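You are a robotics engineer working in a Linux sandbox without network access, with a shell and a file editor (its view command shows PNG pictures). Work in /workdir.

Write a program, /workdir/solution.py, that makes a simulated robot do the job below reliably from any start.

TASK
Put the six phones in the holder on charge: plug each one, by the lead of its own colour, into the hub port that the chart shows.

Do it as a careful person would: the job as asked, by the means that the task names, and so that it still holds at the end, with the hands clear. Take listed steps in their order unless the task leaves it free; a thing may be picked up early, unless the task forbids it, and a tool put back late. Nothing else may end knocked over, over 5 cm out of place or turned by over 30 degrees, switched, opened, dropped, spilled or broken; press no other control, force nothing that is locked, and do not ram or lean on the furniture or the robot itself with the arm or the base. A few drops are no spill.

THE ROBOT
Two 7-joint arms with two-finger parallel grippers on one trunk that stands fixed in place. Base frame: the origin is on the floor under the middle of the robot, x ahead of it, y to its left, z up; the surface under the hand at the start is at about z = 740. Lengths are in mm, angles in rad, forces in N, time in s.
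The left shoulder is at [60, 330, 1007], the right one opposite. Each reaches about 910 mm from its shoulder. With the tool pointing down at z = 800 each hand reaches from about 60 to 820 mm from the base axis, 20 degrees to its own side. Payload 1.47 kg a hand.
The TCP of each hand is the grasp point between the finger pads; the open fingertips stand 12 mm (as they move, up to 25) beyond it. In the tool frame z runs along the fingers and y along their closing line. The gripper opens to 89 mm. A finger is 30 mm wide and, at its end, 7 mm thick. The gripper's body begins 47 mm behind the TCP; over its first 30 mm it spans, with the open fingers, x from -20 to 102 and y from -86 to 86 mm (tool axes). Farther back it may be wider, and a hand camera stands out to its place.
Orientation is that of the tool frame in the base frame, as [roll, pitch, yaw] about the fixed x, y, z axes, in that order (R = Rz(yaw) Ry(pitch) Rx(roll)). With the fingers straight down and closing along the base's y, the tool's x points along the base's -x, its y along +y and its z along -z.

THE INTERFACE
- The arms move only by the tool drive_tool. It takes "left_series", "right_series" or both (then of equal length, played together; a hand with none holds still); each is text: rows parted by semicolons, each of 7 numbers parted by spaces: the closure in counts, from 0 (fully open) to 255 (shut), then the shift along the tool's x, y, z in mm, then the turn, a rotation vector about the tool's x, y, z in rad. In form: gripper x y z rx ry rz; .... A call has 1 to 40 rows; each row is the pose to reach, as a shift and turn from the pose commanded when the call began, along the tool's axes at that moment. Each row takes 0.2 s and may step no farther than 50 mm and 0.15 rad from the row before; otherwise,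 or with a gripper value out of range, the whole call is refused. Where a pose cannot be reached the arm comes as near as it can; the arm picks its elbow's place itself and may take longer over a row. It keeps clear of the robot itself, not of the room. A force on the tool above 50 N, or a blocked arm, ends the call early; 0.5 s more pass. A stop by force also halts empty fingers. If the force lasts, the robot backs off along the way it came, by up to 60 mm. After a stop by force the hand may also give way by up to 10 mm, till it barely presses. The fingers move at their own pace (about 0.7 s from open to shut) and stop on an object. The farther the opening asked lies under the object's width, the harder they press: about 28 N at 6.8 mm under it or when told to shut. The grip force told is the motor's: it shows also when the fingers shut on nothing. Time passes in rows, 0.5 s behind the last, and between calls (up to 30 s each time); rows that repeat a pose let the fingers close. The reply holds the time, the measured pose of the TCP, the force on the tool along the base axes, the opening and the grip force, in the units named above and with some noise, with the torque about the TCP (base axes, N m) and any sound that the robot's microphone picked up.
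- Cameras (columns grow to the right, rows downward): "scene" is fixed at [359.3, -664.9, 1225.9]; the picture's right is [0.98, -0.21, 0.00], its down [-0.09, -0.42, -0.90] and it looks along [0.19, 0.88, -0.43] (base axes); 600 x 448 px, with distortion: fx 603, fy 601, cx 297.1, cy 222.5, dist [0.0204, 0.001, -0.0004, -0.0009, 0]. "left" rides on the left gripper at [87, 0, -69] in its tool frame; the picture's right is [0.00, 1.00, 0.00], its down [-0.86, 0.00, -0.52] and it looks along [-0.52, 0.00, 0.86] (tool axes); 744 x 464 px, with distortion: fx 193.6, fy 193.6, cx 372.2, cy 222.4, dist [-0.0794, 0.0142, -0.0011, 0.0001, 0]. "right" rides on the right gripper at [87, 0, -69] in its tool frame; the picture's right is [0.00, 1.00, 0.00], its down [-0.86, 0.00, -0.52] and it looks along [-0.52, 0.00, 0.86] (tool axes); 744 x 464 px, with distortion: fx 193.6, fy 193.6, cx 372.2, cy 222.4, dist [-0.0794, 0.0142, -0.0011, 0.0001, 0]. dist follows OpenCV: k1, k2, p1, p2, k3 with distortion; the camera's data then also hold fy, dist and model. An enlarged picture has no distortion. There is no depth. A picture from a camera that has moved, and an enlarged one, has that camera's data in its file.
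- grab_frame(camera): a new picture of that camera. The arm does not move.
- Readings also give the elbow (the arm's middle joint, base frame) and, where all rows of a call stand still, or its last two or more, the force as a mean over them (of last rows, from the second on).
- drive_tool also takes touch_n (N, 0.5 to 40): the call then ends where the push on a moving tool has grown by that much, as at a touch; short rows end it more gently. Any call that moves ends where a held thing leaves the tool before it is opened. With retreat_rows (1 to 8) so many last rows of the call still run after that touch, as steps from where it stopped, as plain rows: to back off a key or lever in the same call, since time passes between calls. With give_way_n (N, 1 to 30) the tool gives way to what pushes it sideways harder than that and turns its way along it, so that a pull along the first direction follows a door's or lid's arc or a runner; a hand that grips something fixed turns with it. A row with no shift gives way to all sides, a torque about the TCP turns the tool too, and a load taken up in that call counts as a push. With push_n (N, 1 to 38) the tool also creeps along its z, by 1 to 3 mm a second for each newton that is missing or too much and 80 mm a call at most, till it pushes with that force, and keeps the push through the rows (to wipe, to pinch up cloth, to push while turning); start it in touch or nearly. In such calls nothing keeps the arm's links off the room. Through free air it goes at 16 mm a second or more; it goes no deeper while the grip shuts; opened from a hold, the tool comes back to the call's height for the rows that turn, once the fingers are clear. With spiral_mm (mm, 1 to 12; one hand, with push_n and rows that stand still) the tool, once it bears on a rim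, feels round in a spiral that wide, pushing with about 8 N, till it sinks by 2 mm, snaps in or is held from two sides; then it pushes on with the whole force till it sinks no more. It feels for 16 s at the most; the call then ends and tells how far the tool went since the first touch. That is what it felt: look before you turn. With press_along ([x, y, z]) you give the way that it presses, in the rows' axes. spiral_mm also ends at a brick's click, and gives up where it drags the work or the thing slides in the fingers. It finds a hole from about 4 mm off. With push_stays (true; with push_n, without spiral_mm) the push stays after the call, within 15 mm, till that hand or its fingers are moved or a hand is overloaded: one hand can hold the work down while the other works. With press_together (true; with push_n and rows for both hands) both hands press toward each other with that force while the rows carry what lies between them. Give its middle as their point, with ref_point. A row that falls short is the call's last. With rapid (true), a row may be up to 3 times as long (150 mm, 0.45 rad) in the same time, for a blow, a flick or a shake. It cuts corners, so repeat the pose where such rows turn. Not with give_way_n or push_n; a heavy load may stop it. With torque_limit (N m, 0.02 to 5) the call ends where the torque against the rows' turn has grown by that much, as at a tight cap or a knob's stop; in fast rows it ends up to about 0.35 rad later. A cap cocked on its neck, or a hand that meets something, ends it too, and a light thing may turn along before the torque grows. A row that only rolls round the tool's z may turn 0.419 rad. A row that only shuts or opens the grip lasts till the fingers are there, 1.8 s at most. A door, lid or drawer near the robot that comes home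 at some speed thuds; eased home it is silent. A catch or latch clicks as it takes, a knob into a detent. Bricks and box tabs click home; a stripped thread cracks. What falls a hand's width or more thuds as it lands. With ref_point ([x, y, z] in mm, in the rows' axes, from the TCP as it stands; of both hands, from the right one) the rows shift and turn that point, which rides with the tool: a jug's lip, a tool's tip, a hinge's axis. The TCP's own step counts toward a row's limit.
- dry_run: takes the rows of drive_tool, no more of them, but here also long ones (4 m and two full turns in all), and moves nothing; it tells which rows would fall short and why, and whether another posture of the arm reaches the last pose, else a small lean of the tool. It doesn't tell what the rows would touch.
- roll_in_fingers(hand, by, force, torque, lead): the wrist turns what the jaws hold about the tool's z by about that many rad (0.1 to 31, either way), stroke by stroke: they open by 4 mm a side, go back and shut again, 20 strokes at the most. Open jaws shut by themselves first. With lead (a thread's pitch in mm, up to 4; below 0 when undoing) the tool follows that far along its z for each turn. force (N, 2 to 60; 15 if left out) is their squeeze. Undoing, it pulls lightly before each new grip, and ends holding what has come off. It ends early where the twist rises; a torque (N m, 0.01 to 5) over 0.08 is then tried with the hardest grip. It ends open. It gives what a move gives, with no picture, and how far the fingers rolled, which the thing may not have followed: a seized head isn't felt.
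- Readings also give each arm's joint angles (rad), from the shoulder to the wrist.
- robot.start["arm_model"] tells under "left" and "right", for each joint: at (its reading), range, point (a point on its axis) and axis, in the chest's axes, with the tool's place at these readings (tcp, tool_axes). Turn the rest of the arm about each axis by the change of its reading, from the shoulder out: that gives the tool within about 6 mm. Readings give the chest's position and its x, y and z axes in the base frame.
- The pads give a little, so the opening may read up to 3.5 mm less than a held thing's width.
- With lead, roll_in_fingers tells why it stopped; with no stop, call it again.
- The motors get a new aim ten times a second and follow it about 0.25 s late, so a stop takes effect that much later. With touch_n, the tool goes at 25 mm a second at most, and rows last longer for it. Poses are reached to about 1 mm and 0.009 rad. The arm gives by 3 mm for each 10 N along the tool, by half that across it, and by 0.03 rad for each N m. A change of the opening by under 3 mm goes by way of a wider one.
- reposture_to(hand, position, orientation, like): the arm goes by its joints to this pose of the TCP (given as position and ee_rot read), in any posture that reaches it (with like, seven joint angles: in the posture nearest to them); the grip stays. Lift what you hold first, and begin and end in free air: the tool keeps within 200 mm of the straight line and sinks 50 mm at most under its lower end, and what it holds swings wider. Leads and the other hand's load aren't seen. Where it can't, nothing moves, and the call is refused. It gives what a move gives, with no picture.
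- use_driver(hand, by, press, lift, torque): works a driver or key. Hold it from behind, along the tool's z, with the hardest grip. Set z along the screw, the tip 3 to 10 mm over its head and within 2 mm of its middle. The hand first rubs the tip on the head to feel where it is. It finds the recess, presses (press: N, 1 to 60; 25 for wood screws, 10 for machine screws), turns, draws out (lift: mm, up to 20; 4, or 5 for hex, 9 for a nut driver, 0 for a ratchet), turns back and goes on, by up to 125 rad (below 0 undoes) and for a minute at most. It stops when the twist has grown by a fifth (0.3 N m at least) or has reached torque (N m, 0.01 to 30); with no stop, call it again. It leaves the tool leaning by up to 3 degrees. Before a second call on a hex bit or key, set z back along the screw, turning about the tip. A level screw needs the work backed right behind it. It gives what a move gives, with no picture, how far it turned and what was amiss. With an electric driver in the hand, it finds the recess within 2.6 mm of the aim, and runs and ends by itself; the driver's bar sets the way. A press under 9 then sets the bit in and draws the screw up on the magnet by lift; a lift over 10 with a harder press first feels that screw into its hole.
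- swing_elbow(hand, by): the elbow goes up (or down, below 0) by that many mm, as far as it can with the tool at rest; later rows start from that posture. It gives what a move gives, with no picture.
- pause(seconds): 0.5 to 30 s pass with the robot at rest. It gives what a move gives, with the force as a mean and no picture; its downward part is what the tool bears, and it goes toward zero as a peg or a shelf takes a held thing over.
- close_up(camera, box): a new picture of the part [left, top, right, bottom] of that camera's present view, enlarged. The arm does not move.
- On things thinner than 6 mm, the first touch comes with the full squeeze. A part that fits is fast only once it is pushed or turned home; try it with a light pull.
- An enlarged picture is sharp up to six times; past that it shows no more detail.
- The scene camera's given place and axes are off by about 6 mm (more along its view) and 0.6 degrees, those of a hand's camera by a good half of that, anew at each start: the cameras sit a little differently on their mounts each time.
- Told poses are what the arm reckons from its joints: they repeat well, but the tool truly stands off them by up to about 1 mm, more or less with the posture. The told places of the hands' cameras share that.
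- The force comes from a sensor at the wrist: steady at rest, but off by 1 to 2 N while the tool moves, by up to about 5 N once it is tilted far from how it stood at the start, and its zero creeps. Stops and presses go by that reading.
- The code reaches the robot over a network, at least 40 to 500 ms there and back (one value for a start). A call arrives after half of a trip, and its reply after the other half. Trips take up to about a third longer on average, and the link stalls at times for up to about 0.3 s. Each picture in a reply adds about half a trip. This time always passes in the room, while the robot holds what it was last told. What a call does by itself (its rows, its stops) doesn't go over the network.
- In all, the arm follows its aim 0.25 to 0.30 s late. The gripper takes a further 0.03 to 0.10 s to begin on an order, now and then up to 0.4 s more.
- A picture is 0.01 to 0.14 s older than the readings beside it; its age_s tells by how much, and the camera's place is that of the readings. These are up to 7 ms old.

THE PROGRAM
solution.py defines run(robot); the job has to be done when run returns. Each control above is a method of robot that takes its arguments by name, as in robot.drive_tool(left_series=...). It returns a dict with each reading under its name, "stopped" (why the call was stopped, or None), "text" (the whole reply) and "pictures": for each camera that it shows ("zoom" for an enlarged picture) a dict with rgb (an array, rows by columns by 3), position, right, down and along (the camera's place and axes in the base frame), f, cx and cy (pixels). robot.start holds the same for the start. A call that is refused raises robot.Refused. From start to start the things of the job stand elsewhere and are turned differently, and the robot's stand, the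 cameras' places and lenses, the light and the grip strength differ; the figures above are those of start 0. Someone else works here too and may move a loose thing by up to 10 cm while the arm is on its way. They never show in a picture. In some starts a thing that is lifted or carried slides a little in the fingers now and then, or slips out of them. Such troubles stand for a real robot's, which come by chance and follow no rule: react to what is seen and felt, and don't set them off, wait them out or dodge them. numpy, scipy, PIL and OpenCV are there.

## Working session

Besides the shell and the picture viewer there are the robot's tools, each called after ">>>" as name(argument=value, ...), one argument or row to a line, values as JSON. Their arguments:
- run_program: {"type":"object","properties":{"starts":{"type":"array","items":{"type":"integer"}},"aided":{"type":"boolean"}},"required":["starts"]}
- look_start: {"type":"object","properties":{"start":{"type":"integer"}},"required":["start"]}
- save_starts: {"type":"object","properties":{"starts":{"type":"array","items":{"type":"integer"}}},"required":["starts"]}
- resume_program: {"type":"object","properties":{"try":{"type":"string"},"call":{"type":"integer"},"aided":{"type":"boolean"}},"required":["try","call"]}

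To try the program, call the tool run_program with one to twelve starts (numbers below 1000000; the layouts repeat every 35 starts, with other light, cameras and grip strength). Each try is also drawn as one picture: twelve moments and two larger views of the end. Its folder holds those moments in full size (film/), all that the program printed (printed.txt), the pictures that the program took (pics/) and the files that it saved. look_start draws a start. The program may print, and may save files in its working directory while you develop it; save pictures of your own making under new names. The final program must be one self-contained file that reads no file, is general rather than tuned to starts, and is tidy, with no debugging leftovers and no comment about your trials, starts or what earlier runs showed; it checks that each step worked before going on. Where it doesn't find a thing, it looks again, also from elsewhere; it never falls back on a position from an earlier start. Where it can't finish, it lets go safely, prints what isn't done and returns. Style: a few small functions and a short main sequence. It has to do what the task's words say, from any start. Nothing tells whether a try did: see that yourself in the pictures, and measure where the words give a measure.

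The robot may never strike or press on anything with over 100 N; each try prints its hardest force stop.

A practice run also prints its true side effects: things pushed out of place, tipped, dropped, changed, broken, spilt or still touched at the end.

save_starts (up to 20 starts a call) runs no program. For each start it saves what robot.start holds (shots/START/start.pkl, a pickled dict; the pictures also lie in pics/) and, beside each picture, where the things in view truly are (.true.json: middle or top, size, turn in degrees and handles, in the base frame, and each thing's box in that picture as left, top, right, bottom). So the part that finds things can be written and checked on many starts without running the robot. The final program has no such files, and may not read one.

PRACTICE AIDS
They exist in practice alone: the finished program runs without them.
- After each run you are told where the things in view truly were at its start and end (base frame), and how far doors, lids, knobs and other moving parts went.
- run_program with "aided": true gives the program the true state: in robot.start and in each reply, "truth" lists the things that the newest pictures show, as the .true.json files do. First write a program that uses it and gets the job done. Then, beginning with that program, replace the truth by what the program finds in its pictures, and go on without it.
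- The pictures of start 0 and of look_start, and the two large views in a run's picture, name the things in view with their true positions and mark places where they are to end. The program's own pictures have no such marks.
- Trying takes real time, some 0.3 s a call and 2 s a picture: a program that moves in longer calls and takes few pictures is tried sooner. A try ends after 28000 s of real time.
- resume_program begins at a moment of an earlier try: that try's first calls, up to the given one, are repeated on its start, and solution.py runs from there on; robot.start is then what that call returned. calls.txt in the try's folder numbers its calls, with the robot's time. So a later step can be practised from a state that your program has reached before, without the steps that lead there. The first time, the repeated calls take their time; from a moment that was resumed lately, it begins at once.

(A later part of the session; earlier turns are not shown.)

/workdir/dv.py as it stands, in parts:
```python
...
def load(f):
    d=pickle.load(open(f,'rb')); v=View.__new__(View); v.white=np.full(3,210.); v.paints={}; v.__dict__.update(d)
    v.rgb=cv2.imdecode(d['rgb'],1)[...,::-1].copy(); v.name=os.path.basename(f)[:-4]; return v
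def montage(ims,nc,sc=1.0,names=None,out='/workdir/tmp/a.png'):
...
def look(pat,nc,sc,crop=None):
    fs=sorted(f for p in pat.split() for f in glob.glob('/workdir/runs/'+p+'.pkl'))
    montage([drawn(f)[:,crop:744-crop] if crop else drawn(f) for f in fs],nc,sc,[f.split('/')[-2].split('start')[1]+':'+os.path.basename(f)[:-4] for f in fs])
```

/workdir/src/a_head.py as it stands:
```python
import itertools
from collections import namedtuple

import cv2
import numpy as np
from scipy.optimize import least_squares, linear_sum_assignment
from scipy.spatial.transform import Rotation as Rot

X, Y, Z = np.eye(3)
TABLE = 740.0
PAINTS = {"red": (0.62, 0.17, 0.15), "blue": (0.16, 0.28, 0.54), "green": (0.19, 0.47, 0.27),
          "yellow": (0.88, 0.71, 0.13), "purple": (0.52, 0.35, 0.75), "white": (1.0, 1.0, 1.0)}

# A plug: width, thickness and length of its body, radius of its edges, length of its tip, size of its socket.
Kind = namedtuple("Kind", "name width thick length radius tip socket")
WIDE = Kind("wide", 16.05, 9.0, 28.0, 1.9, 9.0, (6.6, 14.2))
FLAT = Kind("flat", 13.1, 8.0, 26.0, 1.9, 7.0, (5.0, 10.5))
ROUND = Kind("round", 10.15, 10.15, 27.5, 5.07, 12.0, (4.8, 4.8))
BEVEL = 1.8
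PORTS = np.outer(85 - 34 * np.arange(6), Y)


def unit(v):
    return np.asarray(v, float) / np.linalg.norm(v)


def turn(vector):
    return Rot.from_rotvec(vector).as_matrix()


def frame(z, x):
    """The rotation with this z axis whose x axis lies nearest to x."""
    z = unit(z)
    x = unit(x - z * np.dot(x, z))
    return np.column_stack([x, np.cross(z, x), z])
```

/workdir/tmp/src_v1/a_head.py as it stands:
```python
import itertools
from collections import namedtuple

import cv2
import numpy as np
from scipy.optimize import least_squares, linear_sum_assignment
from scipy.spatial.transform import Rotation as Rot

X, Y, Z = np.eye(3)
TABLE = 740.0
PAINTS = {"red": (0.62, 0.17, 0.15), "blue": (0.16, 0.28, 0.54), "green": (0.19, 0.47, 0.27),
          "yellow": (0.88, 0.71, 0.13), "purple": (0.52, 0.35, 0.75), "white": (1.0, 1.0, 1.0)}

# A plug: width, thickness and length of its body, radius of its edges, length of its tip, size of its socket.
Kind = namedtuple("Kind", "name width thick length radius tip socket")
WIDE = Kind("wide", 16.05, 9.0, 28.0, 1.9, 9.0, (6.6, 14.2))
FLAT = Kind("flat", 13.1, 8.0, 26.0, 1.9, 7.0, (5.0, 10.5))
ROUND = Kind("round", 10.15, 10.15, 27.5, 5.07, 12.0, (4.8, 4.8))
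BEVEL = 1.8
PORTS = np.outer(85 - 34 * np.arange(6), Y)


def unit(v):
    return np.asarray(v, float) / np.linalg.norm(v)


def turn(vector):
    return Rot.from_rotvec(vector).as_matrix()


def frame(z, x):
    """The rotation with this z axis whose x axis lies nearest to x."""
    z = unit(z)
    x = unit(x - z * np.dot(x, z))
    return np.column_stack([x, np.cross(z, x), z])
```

View /workdir/start0/pics/000_scene.png

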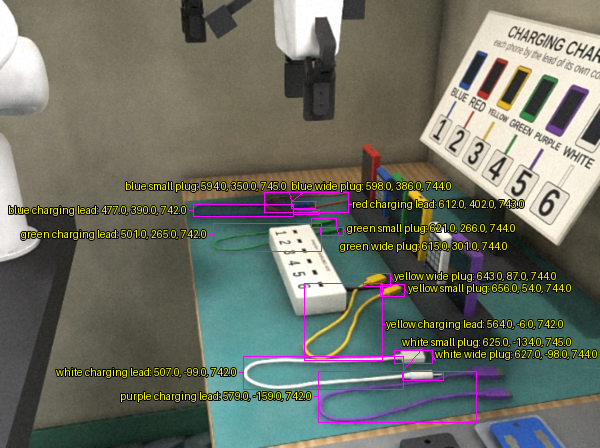

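View /workdir/runs/013_start0/film.png

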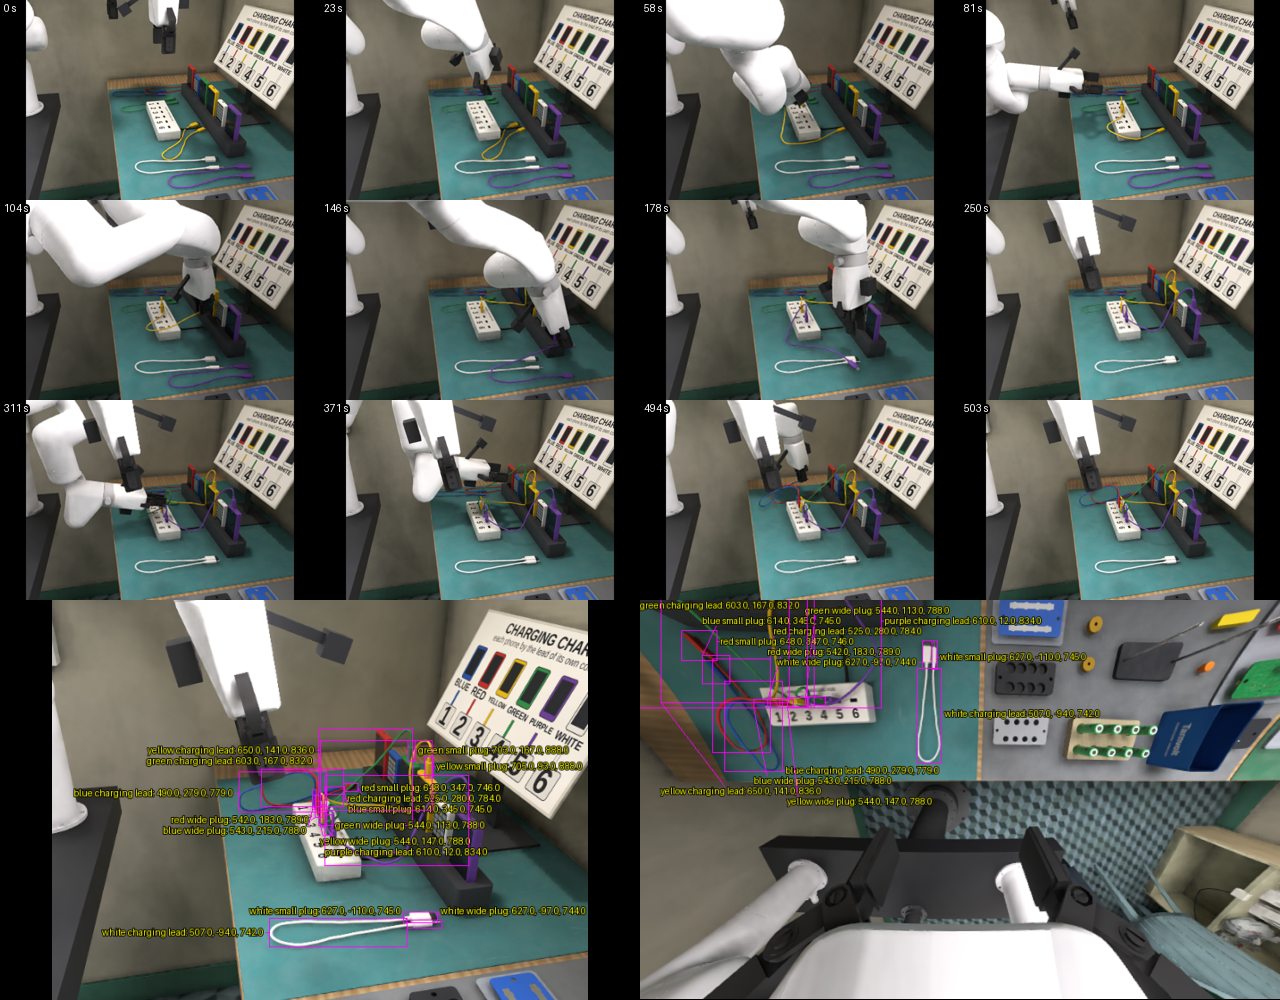

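```bash
cd /workdir && python3 - <<'E'
from dv import *
import pickle
ims=[];nm=[]
for s in (0,1,2,3,4,5,6,7,8,9,10,11):
    st=pickle.load(open(f'shots/{s}/start.pkl','rb'))
    ims.append(np.asarray(st['pictures']['scene']['rgb'])[120:448,100:600]); nm.append(s)
montage(ims,3,1.0,nm)
E
```

```text
(no output)
```

View /workdir/tmp/a.png

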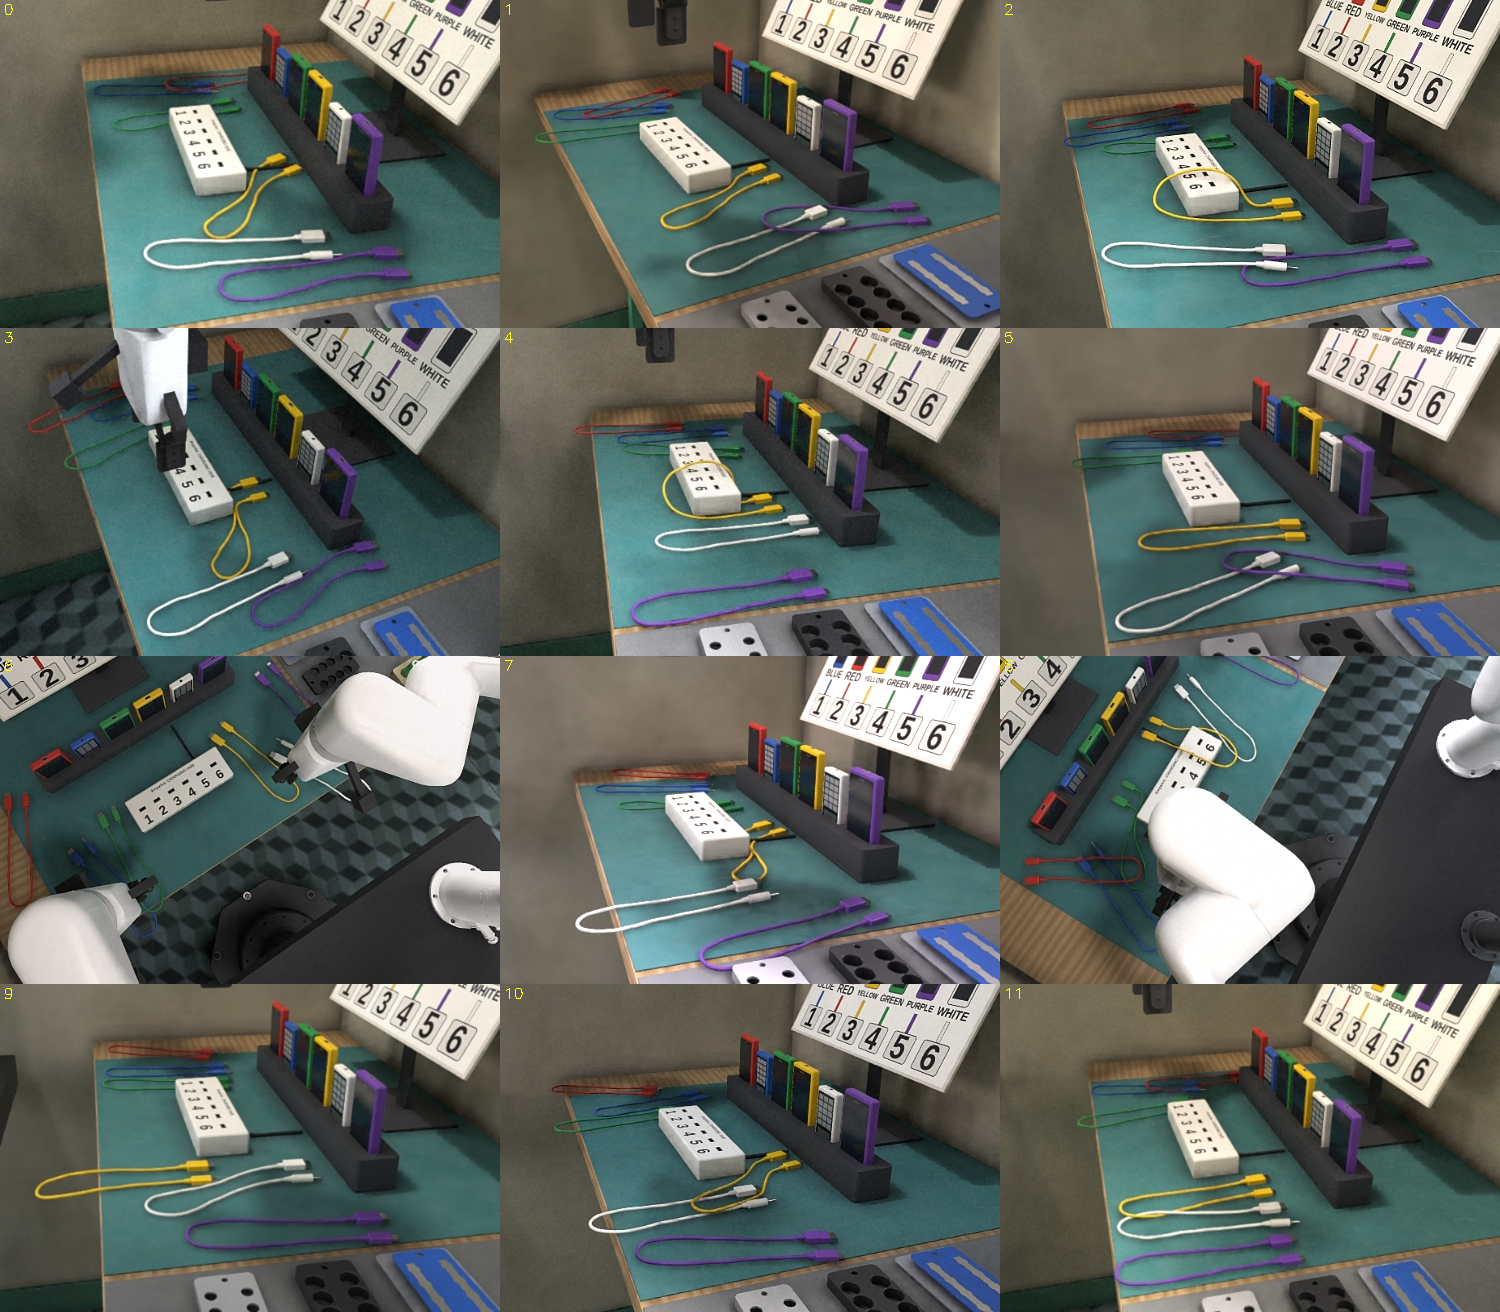

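```bash
cd /workdir && python3 - <<'E'
from dv import *
fs=sorted(glob.glob('runs/01[345]_start*/*_held_white.pkl'))+sorted(glob.glob('runs/01[345]_start*/*_socket_white.pkl'))
print(len(fs),[f[5:] for f in fs])
print(len(glob.glob('runs/01[345]_start*/*_held_*.pkl')))
look('013_start0/*_held_* 013_start0/*_socket_*',6,0.55,150)
E
```

```text
26 ['013_start8/021_held_white.pkl', '015_start12/015_held_white.pkl', '015_start12/021_held_white.pkl', '015_start3/097_held_white.pkl', '015_start3/106_held_white.pkl', '015_start5/086_held_white.pkl', '015_start5/092_held_white.pkl', '015_start5/095_held_white.pkl', '015_start5/098_held_white.pkl', '015_start7/015_held_white.pkl', '015_start7/021_held_white.pkl', '015_start8/015_held_white.pkl', '015_start8/021_held_white.pkl', '013_start8/022_socket_white.pkl', '015_start12/016_socket_white.pkl', '015_start12/022_socket_white.pkl', '015_start3/098_socket_white.pkl', '015_start3/107_socket_white.pkl', '015_start5/087_socket_white.pkl', '015_start5/093_socket_white.pkl', '015_start5/096_socket_white.pkl', '015_start5/099_socket_white.pkl', '015_start7/016_socket_white.pkl', '015_start7/022_socket_white.pkl', '015_start8/016_socket_white.pkl', '015_start8/022_socket_white.pkl']
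60
```

View /workdir/tmp/a.png

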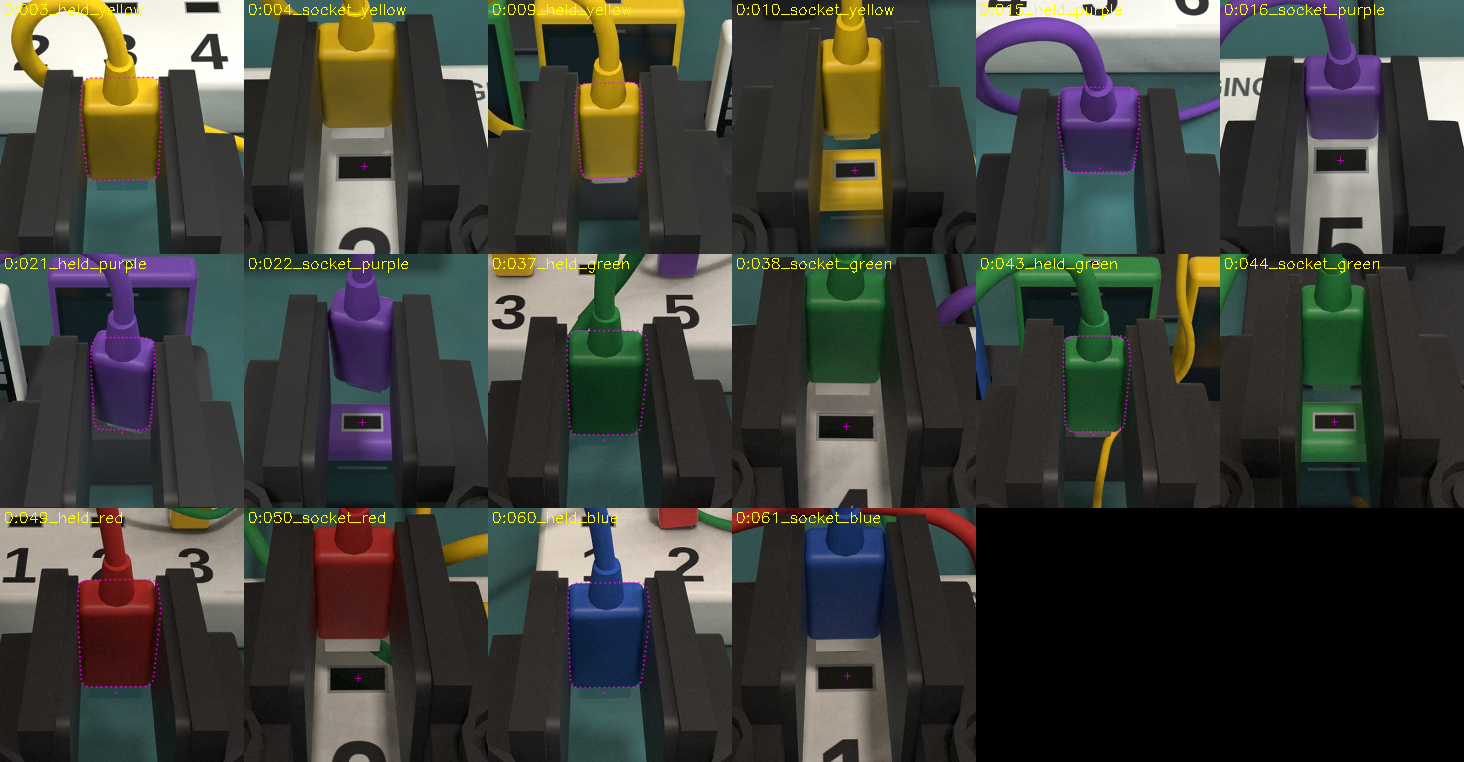

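```bash
cd /workdir && python3 - <<'E'
from dv import *
look('01[35]_start*/*_held_white 01[35]_start*/*_socket_white',7,0.48,150)
E
```

```text
(no output)
```

View /workdir/tmp/a.png

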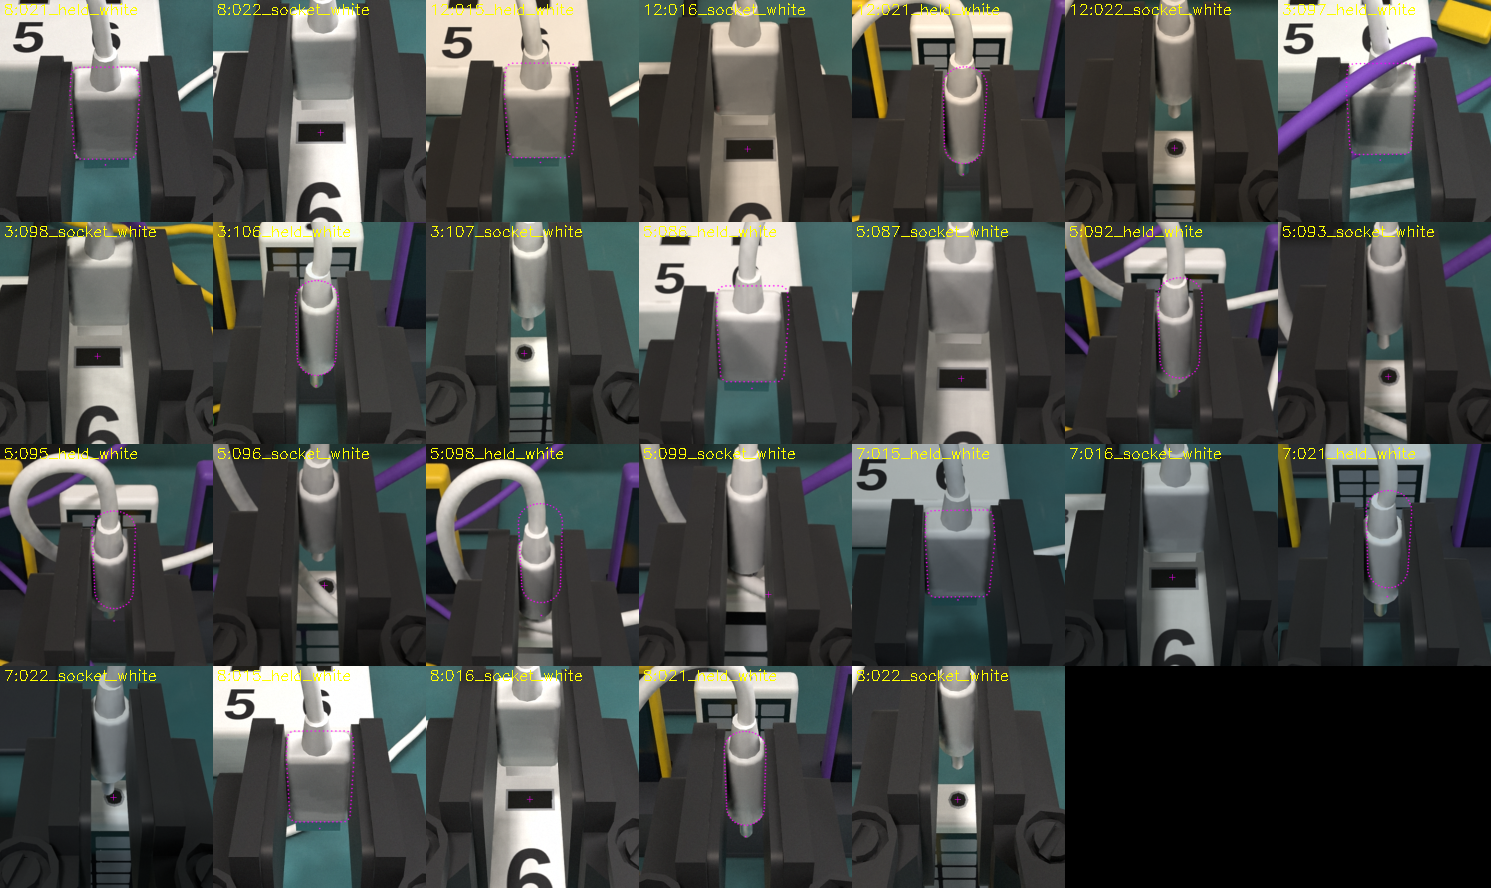

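```bash
cd /workdir && PYTHONPATH=$PYTHONPATH:/workdir:/workdir/tmp timeout 500 python3 tmp/r3.py; python3 -c "
import pickle,numpy as np
s=pickle.load(open('shots/0/start.pkl','rb'))
for side in ('left','right'):
  m=s['arm_model'][side]; print(side,np.round(m['range'],2).tolist())"
```

```text
[545, 30] left 260 -25 cw 2.0 q7 2.5 -> q1 1.9 q5 1.1 q7 0.6
[545, 30] left 260 0 ccw 2.6 q7 -0.6 -> q1 1.9 q5 1.1 q7 0.6 | cw 2.7 q7 2.7 -> q1 1.9 q5 1.1 q7 0.6
[545, 30] left 260 25 ccw 2.1 q7 -2.6 -> q1 1.9 q5 1.1 q7 0.6 | cw 8.0 q7 2.9 -> q1 1.9 q5 1.1 q7 0.6
[545, 30] left 100 -25 ccw 12.7 q7 2.7 -> q1 -0.9 q5 2.8 q7 -0.9 | cw 2.3 q7 2.7 -> q1 1.9 q5 1.4 q7 0.2
[545, 30] left 100 0 ccw 2.7 q7 -2.7 -> q1 1.9 q5 1.4 q7 0.2 | cw 3.8 q7 2.8 -> q1 1.9 q5 1.4 q7 0.2
[545, 30] left 100 25 ccw 2.0 q7 -2.4 -> q1 1.9 q5 1.4 q7 0.2 | cw 14.7 q7 0.6 -> q1 -0.9 q5 2.8 q7 -0.9
[545, 30] right -60 -25 cw 1.9 q7 -2.3 -> q1 1.8 q5 1.6 q7 -0.1
[545, 30] right -60 0 cw 2.1 q7 -2.6 -> q1 1.8 q5 1.6 q7 -0.1
[545, 30] right -60 25 ccw 2.4 q7 2.7 -> q1 1.8 q5 1.6 q7 -0.1 | cw 2.8 q7 -2.6 -> q1 1.8 q5 1.6 q7 -0.1
[545, 30] right -280 -25 cw 2.1 q7 -2.6 -> q1 1.9 q5 1.3 q7 0.3
[545, 30] right -280 0 ccw 3.3 q7 2.8 -> q1 1.9 q5 1.3 q7 0.3 | cw 2.7 q7 -0.5 -> q1 1.9 q5 1.3 q7 0.3
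[545, 30] right -280 25 ccw 2.0 q7 2.6 -> q1 1.9 q5 1.3 q7 0.3 | cw 13.5 q7 2.3 -> q1 -0.9 q5 2.8 q7 -0.9
[395, 130] left 260 -25 cw 4.4 q7 2.5 -> q1 2.8 q5 1.9 q7 0.5
[395, 130] left 260 0 ccw 10.8 q7 -2.9 -> q1 1.6 q5 1.4 q7 0.7 | cw 5.7 q7 0.2 -> q1 2.8 q5 1.9 q7 0.5
[395, 130] left 260 25 ccw 4.8 q7 -0.1 -> q1 2.8 q5 1.9 q7 0.5 | cw 5.9 q7 2.8 -> q1 2.8 q5 1.9 q7 0.5
[395, 130] left 100 -25 ccw 10.4 q7 -2.9 -> q1 2.3 q5 1.7 q7 0.4 | cw 2.3 q7 0.2 -> q1 2.3 q5 1.7 q7 0.4
[395, 130] left 100 0 ccw 2.5 q7 -0.2 -> q1 2.3 q5 1.7 q7 0.4 | cw 3.5 q7 2.8 -> q1 2.3 q5 1.7 q7 0.4
[395, 130] left 100 25 ccw 2.1 q7 -2.1 -> q1 2.3 q5 1.7 q7 0.4 | cw 8.6 q7 -2.8 -> q1 -0.1 q5 -2.1 q7 2.8
[395, 130] right -60 -25 cw 2.1 q7 -1.7 -> q1 1.7 q5 -1.5 q7 2.6
[395, 130] right -60 0 ccw 8.5 q7 0.3 -> q1 -0.9 q5 2.8 q7 -1.1 | cw 2.3 q7 -2.2 -> q1 1.7 q5 -1.5 q7 2.6
[395, 130] right -60 25 ccw 3.2 q7 2.8 -> q1 2.2 q5 -1.2 q7 2.5 | cw 2.6 q7 -2.6 -> q1 1.7 q5 -1.5 q7 2.6
[395, 130] right -280 -25 cw 1.9 q7 -2.0 -> q1 2.0 q5 2.0 q7 -0.4
[395, 130] right -280 0 ccw 3.6 q7 2.8 -> q1 2.6 q5 -0.9 q7 2.4 | cw 2.1 q7 -2.5 -> q1 2.0 q5 2.0 q7 -0.4
[395, 130] right -280 25 ccw 2.2 q7 0.8 -> q1 2.0 q5 2.0 q7 -0.4 | cw 6.6 q7 -2.6 -> q1 2.0 q5 2.0 q7 -0.4
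left [[-3.05, 3.05], [-2.02, 2.06], [-3.05, 3.05], [-0.05, 3.16], [-3.05, 3.05], [-1.66, 3.11], [-3.05, 3.05]]
right [[-3.05, 3.05], [-2.02, 2.06], [-3.05, 3.05], [-0.05, 3.16], [-3.05, 3.05], [-1.66, 3.11], [-3.05, 3.05]]
```

```bash
cd /workdir && grep -n -i -B9 -A3 "force on\|stopped by\|above 50" runs/015_start8/log.txt | cut -c1-260 | head -40; echo; grep -n -i -B4 -A2 "force on\|stopped by\|above 50" runs/015_start0/log.txt | cut -c1-260 | head -30; grep -c . runs/015_start0/log.txt
```

```text
39-  repo r t=64.7 rt=98 p=[565.5 -52.1 958.2] err=[-0.2  0.1 -0. ] [-0. -0. -0.] F=[0.6 0.  0.4] w=88.9 q=[ 0.69  0.15  0.    2.11 -1.25  0.75  1.63] [-0.01 -0.    0.01 -0.    0.   -0.   -0.01] 
40-  repo r t=66.5 rt=100 p=[ 530.5 -130.8  945.2] err=[ 0.3  0.1 -0.2] [-0.  0. -0.] F=[0.3 0.4 0. ] w=88.9 q=[ 0.52 -0.05 -0.08  2.3  -0.34  0.55  0.7 ] [-0.06 -0.    0.06  0.   -0.   -0.   -0.  ] 
41-search 40 160 ['yellow flat [663.  -56.  743.2] yaw=7 dip=1 roll=4 s=0.85', 'yellow wide [657.  -21.7 748.8] yaw=6 dip=-2 roll=73 s=0.63']
42-crossed [np.float64(0.0), np.float64(0.0)]
43-grip Grip(back=0, way=1, roll=0, lean=0.21)
44-  repo r t=72.1 rt=108 p=[639.9 -58.5 875.4] err=[-0.1  0.3 -0.3] [ 0. -0.  0.] F=[ 0.2  0.  -0.1] w=88.9 q=[ 0.12  0.56  0.41  1.64 -0.39  0.81 -2.57] [ 0.03 -0.01 -0.03  0.    0.02 -0.01 -0.01] 
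45-  move r t=73.1 rt=110 p=[640.5 -59.7 811.5] err=[ 0.5 -0.9  0.8] [-0.01  0.01 -0.  ] F=[ 0.8 -0.5  0.3] w=26.9 q=[ 0.15  0.66  0.36  1.68 -0.46  0.68 -2.5 ] {} 
46-close yellow flat [663.2 -56.3 743.3] yaw=7 dip=0 roll=-0 s=0.85 moved [ 0.2 -0.3  0.1] TRUE [650.0, -57.0, 744.0] yaw -83.0 tilt 90 z [740.0, 748.0] err [-0.7 -0.9 -0.7]
47-  move r t=74.3 rt=113 p=[639.8 -58.2 779.2] err=[-0.4  0.8 -0.7] [ 0.  0. -0.] F=[0.2 0.2 0.1] w=18.9 q=[ 0.16  0.72  0.34  1.68 -0.49  0.62 -2.48] {} 
48:  move r t=76.2 rt=115 p=[640.2 -58.8 767.2] err=[0.  0.2 5.3] [ 0.  0. -0.] F=[ 0.4 -0.1  0.7] w=18.9 q=[ 0.16  0.74  0.33  1.68 -0.5   0.6  -2.47] {'touch_n': 3} stopped in row 6 (right hand): the force on the tool changed by as much as was asked; the com
49-  move r t=76.9 rt=117 p=[640.1 -58.6 767.2] err=[-0.1  0.4 -0.7]  F=[ 0.5 -0.2  0.2] w=18.9 q=[ 0.16  0.74  0.33  1.68 -0.5   0.6  -2.47] {} 
50-touch 1.3
51-  move r t=78.2 rt=119 p=[640.6 -59.5 768. ] err=  F=[0.9 0.2 0.5] w=13.3 q=[ 0.16  0.74  0.34  1.68 -0.5   0.6  -2.48] {} 
--
89-===== the white lead's plug for the hub 0 107.5 call 78
90-  repo r t=108.5 rt=206 p=[ 530.2 -131.1  945.6] err=[-0.  -0.2  0.2] [-0.  0.  0.] F=[0.2 0.2 0.3] w=88.9 q=[ 0.48 -0.06 -0.04  2.3  -0.34  0.55  0.7 ] [-0.03  0.    0.03  0.   -0.   -0.    0.01] 
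91-search 40 160 ['white round [ 637.8 -181.3  744.2] yaw=-19 dip=-0 roll=-0 s=0.87', 'white wide [ 648.9 -147.   744.2] yaw=-19 dip=-0 roll=1 s=0.86']
92-crossed [np.float64(0.0), np.float64(0.0)]
93-grip Grip(back=0, way=1, roll=0, lean=0.21)
94-  repo r t=113.7 rt=214 p=[ 626.9 -139.2  875.5] err=[-0.1  0.2 -0.7] [-0.  0. -0.] F=[0.5 0.4 0. ] w=88.9 q=[ 0.4   0.41 -0.04  1.82 -0.18  0.76 -2.32] [ 0.02 -0.   -0.02 -0.    0.02  0.   -0.01] 
95-  move r t=114.7 rt=216 p=[ 627.  -139.8  812.9] err=[-0.  -0.4  1.7] [ 0.  0. -0.] F=[0.1 0.4 0.6] w=30.1 q=[ 0.39  0.52 -0.04  1.86 -0.2   0.61 -2.29] {} 
96-close white wide [ 649.1 -147.1  743.7] yaw=-19 dip=0 roll=-0 s=0.86 moved [ 0.2 -0.  -0.5] TRUE [638.0, -141.0, 744.0] yaw -109.0 tilt 90 z [740.0, 749.0] err [-2.1 -1.4 -0.3]
97-  move r t=115.9 rt=219 p=[ 626.6 -139.1  778.5] err=[-0.6  0.3 -1.3] [-0. -0.  0.] F=[0.3 0.2 0.3] w=22.0 q=[ 0.39  0.58 -0.04  1.86 -0.22  0.55 -2.27] {} 
98:  move r t=117.7 rt=221 p=[ 627.3 -139.5  767.1] err=[ 0.1 -0.1  5.3] [-0.   -0.01  0.  ] F=[0.3 0.  0.5] w=21.7 q=[ 0.38  0.61 -0.04  1.86 -0.22  0.53 -2.27] {'touch_n': 3} stopped in row 6 (right hand): the force on the tool changed by as much as was aske
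99-  move r t=118.5 rt=222 p=[ 627.4 -139.4  767.1] err=[ 0.2 -0.  -0.7]  F=[ 0.2 -0.1  0.4] w=22.0 q=[ 0.38  0.61 -0.04  1.86 -0.22  0.53 -2.26] {} 
100-touch 1.3
101-  move r t=119.7 rt=224 p=[ 627.5 -139.4  768.1] err=  F=[ 0.4 -0.1  0.1] w=16.1 q=[ 0.38  0.61 -0.04  1.86 -0.22  0.53 -2.27] {} 
--
123-  repo r t=142.1 rt=287 p=[498.6 -70.8 889.1] err=[-0.5  0.  -0.1] [ 0. -0.  0.] F=[ 0.9 -0.4 -0.3] w=88.9 q=[ 1.42  0.3  -0.56  2.57  0.88 -0.59  0.41] [ 0.03  0.   -0.04  0.01 -0.03  0.01  0.03] 
124-  repo r t=143.7 rt=289 p=[518.8 -94.9 917. ] err=[-0.2 -0.1  0.2] [-0.  0. -0.] F=[0.3 0.4 0.3] w=88.9 q=[ 1.03 -0.03 -0.52  2.54  0.25 -0.02  0.59] [-0.14  0.    0.15 -0.    0.02  0.   -0.02] 
125-  repo r t=145.3 rt=291 p=[ 530.4 -131.1  945.6] err=[ 0.2 -0.2  0.2] [ 0. -0. -0.] F=[ 0.3  0.  -0.1] w=88.9 q=[ 0.52 -0.06 -0.08  2.31 -0.35  0.54  0.71] [-0.06  0.    0.06 -0.    0.01  0.   -0.01] 
126-search 40 160 ['white round [ 626.7 -178.   743.9] yaw=-35 dip=0 roll=-2 s=0.86']
127-grip Grip(back=0, way=1, roll=0, lean=0.21)
128-  repo r t=149.8 rt=297 p=[ 608.3 -165.   875.9] err=[ 0.6 -0.3  0.5] [ 0. -0.  0.] F=[0.6 0.1 0.2] w=88.9 q=[ 0.37  0.35 -0.03  1.89 -0.22  0.78 -2.04] [ 0.03  0.   -0.04  0.    0.01 -0.   -0.  ] 
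129-  move r t=150.8 rt=299 p=[ 607.8 -165.2  809.8] err=[ 0.1 -0.5 -0.6] [-0.01  0.   -0.01] F=[ 0.4 -0.1  0.2] w=23.4 q=[ 0.38  0.47 -0.04  1.93 -0.26  0.64 -1.98] {} 
130-close white round [ 627.4 -178.5  744.2] yaw=-35 dip=-2 roll=0 s=0.78 moved [ 0.7 -0.5  0.3] TRUE [619.0, -171.0, 745.0] yaw -125.0 tilt 90 z [739.0, 751.0] err [-1.9 -0.3 -1.2]
131-  move r t=152.0 rt=301 p=[ 607.2 -164.9  779.5] err=[-1.2  0.3  0.2] [-0.01 -0.    0.  ] F=[ 0.6 -0.2 -0.2] w=15.7 q=[ 0.37  0.53 -0.04  1.94 -0.28  0.58 -1.96] {} 
132:  move r t=153.9 rt=303 p=[ 608.1 -164.6  767.3] err=[-0.3  0.6  6. ] [0.01 0.   0.01] F=[ 0.  -0.2  0.6] w=15.7 q=[ 0.37  0.55 -0.04  1.94 -0.29  0.54 -1.96] {'touch_n': 3} stopped in row 7 (right hand): the force on the tool changed by as much as was ask
133-  move r t=154.7 rt=304 p=[ 608.6 -165.8  768.2] err=[ 0.2 -0.6  0.2]  F=[ 0.1  0.1 -0.3] w=15.7 q=[ 0.37  0.55 -0.04  1.94 -0.29  0.54 -1.96] {} 
134-touch 2.0

40-  repo r t=69.0 rt=99 p=[649.   51.2 875.1] err=[ 0.3  0.4 -0.5] [0. 0. 0.] F=[ 0.  -0.3  0.2] w=88.7 q=[ 0.16  0.85  0.66  1.28 -0.62  1.   -2.64] [-0.01  0.01  0.02 -0.   -0.02  0.01  0.01] 
41-  move r t=70.2 rt=101 p=[648.1  50.2 811.3] err=[-0.6 -0.6  0.7] [-0. -0.  0.] F=[ 0.2  0.5 -0.1] w=26.9 q=[ 0.18  0.93  0.61  1.32 -0.67  0.88 -2.6 ] {} 
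42-close yellow flat [670.9  59.4 744. ] yaw=22 dip=-0 roll=-0 s=0.86 moved [ 0.7 -0.3  1. ] TRUE [656.0, 54.0, 744.0] yaw -68.0 tilt 90 z [740.0, 748.0] err [1.9 0.2 0. ]
43-  move r t=71.5 rt=104 p=[649.6  50.2 779.6] err=[ 0.2 -0.6 -1. ] [-0. -0. -0.] F=[0.3 0.  0. ] w=18.9 q=[ 0.19  0.98  0.58  1.32 -0.7   0.83 -2.57] {} 
44:  move r t=73.4 rt=107 p=[649.9  50.9 767.9] err=[0.5 0.1 5.3] [-0.  0. -0.] F=[0.  0.5 0.4] w=18.9 q=[ 0.2   1.    0.57  1.31 -0.71  0.81 -2.57] {'touch_n': 3} stopped in row 6 (right hand): the force on the tool changed by as much as was asked; the comman
45-  move r t=74.2 rt=107 p=[648.8  51.3 769. ] err=[-0.6  0.5  0.4]  F=[0.1 0.  0. ] w=18.9 q=[ 0.2   0.99  0.57  1.32 -0.71  0.81 -2.56] {} 
46-touch 1.3
--
93-  repo r t=116.9 rt=213 p=[ 685.3 -179.1  876.2] err=[-0.1  0.1 -0.2] [ 0.   -0.    0.01] F=[ 0.1  0.1 -0.2] w=88.7 q=[ 0.29  0.54 -0.04  1.62 -0.11  0.8  -2.6 ] [ 0.01 -0.   -0.01  0.    0.   -0.    0.  ] 
94-  move r t=118.5 rt=215 p=[ 685.1 -179.3  811.5] err=[-0.3 -0.1  0.1] [-0.  0. -0.] F=[ 0.5  0.4 -0.1] w=27.5 q=[ 0.29  0.64 -0.04  1.67 -0.13  0.65 -2.56] {} 
95-close purple flat [ 707.9 -183.6  744.2] yaw=-12 dip=1 roll=0 s=0.84 moved [-0.1  0.6  0.6] 
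96-  move r t=119.8 rt=218 p=[ 685.2 -178.8  780.6] err=[ 0.   0.1 -0.4] [-0. -0. -0.] F=[ 0.3 -0.1 -0.1] w=19.6 q=[ 0.28  0.7  -0.02  1.67 -0.14  0.6  -2.57] {} 
97:  move r t=121.7 rt=220 p=[ 685.7 -178.7  767.7] err=[0.5 0.2 4.7] [-0. -0. -0.] F=[0.3 0.1 0.3] w=19.6 q=[ 0.28  0.72 -0.02  1.66 -0.14  0.58 -2.57] {'touch_n': 3} stopped in row 6 (right hand): the force on the tool changed by as much as was asked; the co
98-  move r t=122.5 rt=222 p=[ 685.5 -178.6  769. ] err=[0.3 0.3 0.6]  F=[ 0.  -0.3 -0.3] w=19.6 q=[ 0.28  0.72 -0.03  1.68 -0.15  0.56 -2.56] {} 
99-touch 0.7
--
125-  repo r t=152.0 rt=294 p=[ 688.5 -138.6  878. ] err=[-0.4  0.7 -0.1] [ 0. -0. -0.] F=[ 0.4 -0.2 -0.6] w=88.7 q=[ 0.38  0.55 -0.05  1.64 -0.25  0.71 -1.45] [ 0.03  0.   -0.03 -0.01  0.03  0.   -0.02] 
126-  move r t=153.5 rt=296 p=[ 689.3 -140.4  812.8] err=[ 0.4 -1.1 -0.3] [-0.01  0.    0.  ] F=[ 0.2  0.  -0.3] w=29.6 q=[ 0.38  0.65 -0.06  1.66 -0.28  0.6  -1.41] {} 
127-close purple wide [ 703.5 -158.1  747.8] yaw=-67 dip=1 roll=89 s=0.78 moved [0.1 0.2 0.8] 
128-  move r t=154.9 rt=298 p=[ 689.2 -138.6  783.3] err=[-0.   0.4  0.3] [ 0.01 -0.   -0.  ] F=[ 0.4 -0.2 -0.4] w=14.5 q=[ 0.39  0.71 -0.07  1.67 -0.3   0.53 -1.37] {} 
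129:  move r t=157.1 rt=301 p=[ 689.4 -138.7  770. ] err=[0.2 0.3 5. ] [ 0.01 -0.    0.  ] F=[ 0.9  0.1 -0.5] w=14.5 q=[ 0.39  0.74 -0.07  1.67 -0.3   0.5  -1.36] {'touch_n': 3} stopped in row 7 (right hand): the force on the tool changed by as much as was ask
130-  move r t=157.9 rt=302 p=[ 689.  -140.   770.8] err=[-0.2 -1.   0.1]  F=[ 0.3  0.  -0.3] w=14.5 q=[ 0.39  0.73 -0.07  1.67 -0.3   0.5  -1.36] {} 
131-touch 1.0
--
136-  repo r t=163.1 rt=315 p=[ 652.9 -114.2  854.2] err=[-0.4  0.4 -0.2] [-0.  0.  0.] F=[ 0.3  0.2 -0.2] w=8.8 q=[ 0.38  0.52  0.02  1.74 -0.32  0.69 -1.74] [ 0.05 -0.   -0.06  0.    0.05 -0.01 -0.03] 
137-  repo r t=164.6 rt=320 p=[627.  -34.3 881. ] err=[ 0.3 -1.4 -0.1] [-0.  0. -0.] F=[ 0.4  0.1 -0.7] w=9.2 q=[ 0.77  0.81 -0.15  1.18 -0.47  1.34 -2.4 ] [-0.    0.    0.01 -0.01 -0.    0.01 -0.  ] 
138-LAY [ 105. -175.  -31.] Grip(back=0, way=1, roll=np.float64(-0.55), lean=0.21) 1.43
139-  move r t=166.2 rt=325 p=[626.3 -31.8 784.9] err=[-0.4  1.1 -0.2] [ 0.   -0.    0.01] F=[ 0.4 -0.1  0. ] w=9.2 q=[ 0.75  0.94 -0.13  1.23 -0.49  1.2  -2.31] {} 
140:  move r t=168.4 rt=332 p=[626.1 -33.  768.7] err=[-0.6 -0.1  1.6] [-0. -0. -0.] F=[0.8 0.2 0.1] w=8.8 q=[ 0.75  0.97 -0.13  1.22 -0.49  1.18 -2.29] {'touch_n': 3} stopped in row 6 (right hand): the force on the tool changed by as much as was asked; the co
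141-  move r t=169.2 rt=336 p=[627.5 -32.2 769.5] err=[0.8 0.7 0.1]  F=[ 0.5 -0.2 -0.4] w=8.8 q=[ 0.74  0.97 -0.13  1.21 -0.49  1.18 -2.3 ] {} 
945
```

```bash
cd /workdir && awk '/===== the yellow/{c++} c==1' runs/015_start7/log.txt | cut -c1-250 | head -40
```

```text
===== the yellow lead's plug for the phone 0 66.5 call 37
  repo r t=68.9 rt=99 p=[568.3 -48.7 958. ] err=[-0.2 -0.2 -0.2] [-0.  0.  0.] F=[-0.2  0.3 -0.3] w=88.8 q=[ 0.69  0.16  0.    2.1  -1.25  0.74  1.63] [-0.01  0.    0.01 -0.    0.    0.    0.  ] 
  repo r t=70.8 rt=100 p=[ 533.1 -127.6  945.7] err=[-0.2 -0.2  0.4] [-0. -0.  0.] F=[-0.2  0.1  0.1] w=88.8 q=[ 0.51 -0.04 -0.06  2.29 -0.34  0.55  0.7 ] [-0.04  0.    0.04 -0.    0.   -0.    0.  ] 
search 40 160 ['yellow wide [651.8  28.9 743.8] yaw=18 dip=0 roll=0 s=0.87', 'yellow flat [660.9  -6.6 747.9] yaw=18 dip=-1 roll=78 s=0.67', 'yellow flat [588.6 -45.7 747.3] yaw=80 dip=-0 roll=90 s=0.59']
crossed [np.float64(0.0), np.float64(0.0)]
grip Grip(back=0, way=1, roll=0, lean=0.21)
  repo r t=76.6 rt=108 p=[638.7 -13.1 877.7] err=[-0.1  0.5  0.3] [-0.  0. -0.] F=[ 0.   0.2 -0.3] w=88.8 q=[ 0.    0.7   0.67  1.53 -0.6   0.9  -2.59] [-0.02  0.01  0.02 -0.   -0.02  0.01  0.  ] 
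  move r t=77.7 rt=110 p=[639.3 -14.2 813.1] err=[ 0.5 -0.6  0.7] [ 0.   -0.01  0.  ] F=[-0.3  0.2 -0.3] w=27.5 q=[ 0.03  0.79  0.62  1.56 -0.66  0.78 -2.55] {} 
close yellow flat [662.3  -4.9 742.3] yaw=18 dip=1 roll=0 s=0.85 moved [ 1.4  1.7 -5.5] TRUE [648.0, -11.0, 744.0] yaw -72.0 tilt 90 z [740.0, 748.0] err [ 1.   1.8 -1.5]
  move r t=79.0 rt=114 p=[639.9 -11.4 777.5] err=[-0.3  0.6 -1.6] [-0.    0.    0.01] F=[0.  0.3 0. ] w=19.5 q=[ 0.06  0.85  0.57  1.56 -0.71  0.72 -2.52] {} 
  move r t=80.8 rt=116 p=[639.7 -12.1 767.5] err=[-0.5 -0.1  6.4] [0.   0.01 0.  ] F=[-0.3  0.3  0.1] w=19.5 q=[ 0.06  0.86  0.56  1.57 -0.72  0.7  -2.51] {'touch_n': 3} stopped in row 6 (right hand): the force on the tool changed by as much as was a
  move r t=81.7 rt=117 p=[640.6 -12.5 767.4] err=[ 0.4 -0.5 -0.8]  F=[-0.3  0.2 -0.2] w=19.5 q=[ 0.06  0.87  0.56  1.56 -0.72  0.7  -2.51] {} 
touch 2.4
  move r t=82.9 rt=121 p=[640.4 -12.6 768.5] err=  F=[ 0.   0.3 -0.3] w=13.2 q=[ 0.06  0.87  0.57  1.56 -0.71  0.71 -2.52] {} 
  move r t=84.4 rt=125 p=[639.8 -12.4 838.4] err=[-0.6  0.2 -0.1]  F=[-0.1  0.6 -0.3] w=13.2 q=[ 0.01  0.75  0.64  1.55 -0.63  0.82 -2.58] {} 
width 13.2
  repo r t=86.3 rt=130 p=[627.9  -2.2 866.9] err=[ 0.3 -0.8  0.3] [-0.  0.  0.] F=[ 0.3  0.1 -0.4] w=13.2 q=[ 0.2   0.5   0.32  1.93 -0.04  0.23 -1.83] [ 0.01 -0.   -0.    0.    0.02 -0.   -0.02] 
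  repo r t=88.2 rt=136 p=[615.5   3.4 900.4] err=[ 0.5 -0.8  0.3] [0. 0. 0.] F=[ 0.  -0.2 -0.7] w=13.2 q=[ 0.56  0.46  0.14  2.14  0.6  -0.45 -1.15] [ 0.01 -0.   -0.02  0.01 -0.02  0.    0.03] 
  repo r t=89.9 rt=142 p=[576.1  -4.8 942.6] err=[-0.1 -0.3 -0.2] [ 0.  0. -0.] F=[-0.2  0.  -0.6] w=13.2 q=[ 0.96  0.66 -0.03  2.03  1.09 -1.09 -0.4 ] [ 0.    0.   -0.01  0.   -0.    0.    0.  ] 
held 0.47 moved [-1.6 -1.3  0.2] [-0.    0.01 -0.  ] TRUE [601.0, -5.0, 934.0] yaw 91.0 tilt 1 z [913.0, 954.0] err [-0.6  1.4  0.8]
  move r t=91.7 rt=150 p=[682.4  -5.5 931.3] err=[ 0.7  0.2 -0.2] [-0. -0.  0.] F=[-0.2 -0.1 -1. ] w=13.2 q=[ 0.86  0.85 -0.1   1.68  1.04 -0.89 -0.49] {} 
  move r t=92.6 rt=152 p=[681.6  -5.5 917.6] err=[-0.1  0.2  0.1] [-0. -0. -0.] F=[-0.2  0.  -0.9] w=13.2 q=[ 0.86  0.88 -0.1   1.68  1.02 -0.9  -0.46] {} 
socket [ 0.8 -0.4  0. ] 0.99
  move r t=93.6 rt=157 p=[681.7  -6.2 906.3] err=[-0.8 -0.1  0.8] [-0. -0. -0.] F=[-0.4  0.3 -0.5] w=13.2 q=[ 0.85  0.91 -0.1   1.68  1.01 -0.91 -0.43] {} 
  move r t=94.5 rt=160 p=[682.8  -6.  904. ] err=[0.3 0.1 0.5] [ 0.   -0.    0.01] F=[-0.7  0.3  1.2] w=13.2 q=[ 0.85  0.91 -0.1   1.67  1.01 -0.91 -0.44] {} 
  move r t=97.7 rt=170 p=[681.6  -6.3 896.6] err=  F=[-0.6  0.4  1.8] w=13.2 q=[ 0.86  0.96 -0.11  1.65  0.99 -0.96 -0.39] {'push_n': 18, 'press_along': [-0.9704285806694621, -0.00762483223383874, 0.2412679666952473], 'spiral_mm': 4} stopped in row 3
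  press 18 snap [[-1.1, -0.3, -6.3]]  it sank and bears again, or is held from two sides; the com
SEAT the yellow lead's plug for the phone 4.0 snap [[-1.1, -0.3, -6.3]]  it sank and bears again, or is held from two sides; the com
TRUE [706.0, -7.0, 888.0] yaw 90.0 tilt 0 z [867.0, 909.0]
  move r t=99.1 rt=176 p=[682.1  -6.4 896.4] err=  F=[-0.2  0.1 -0.2] w=18.8 q=[ 0.85  0.96 -0.11  1.65  0.99 -0.96 -0.39] {} 
  move r t=100.6 rt=178 p=[611.6  -6.4 908. ] err=[-0.5  0.  -0.4]  F=[-0.2  0.2 -0.5] w=18.8 q=[ 0.92  0.82 -0.06  1.91  1.02 -1.09 -0.34] {} 
  move r t=102.0 rt=179 p=[611.9  -6.4 907.9] err=  F=[-0.3  0.3 -0.4] w=88.8 q=[ 0.92  0.82 -0.06  1.91  1.02 -1.09 -0.34] {} 
```

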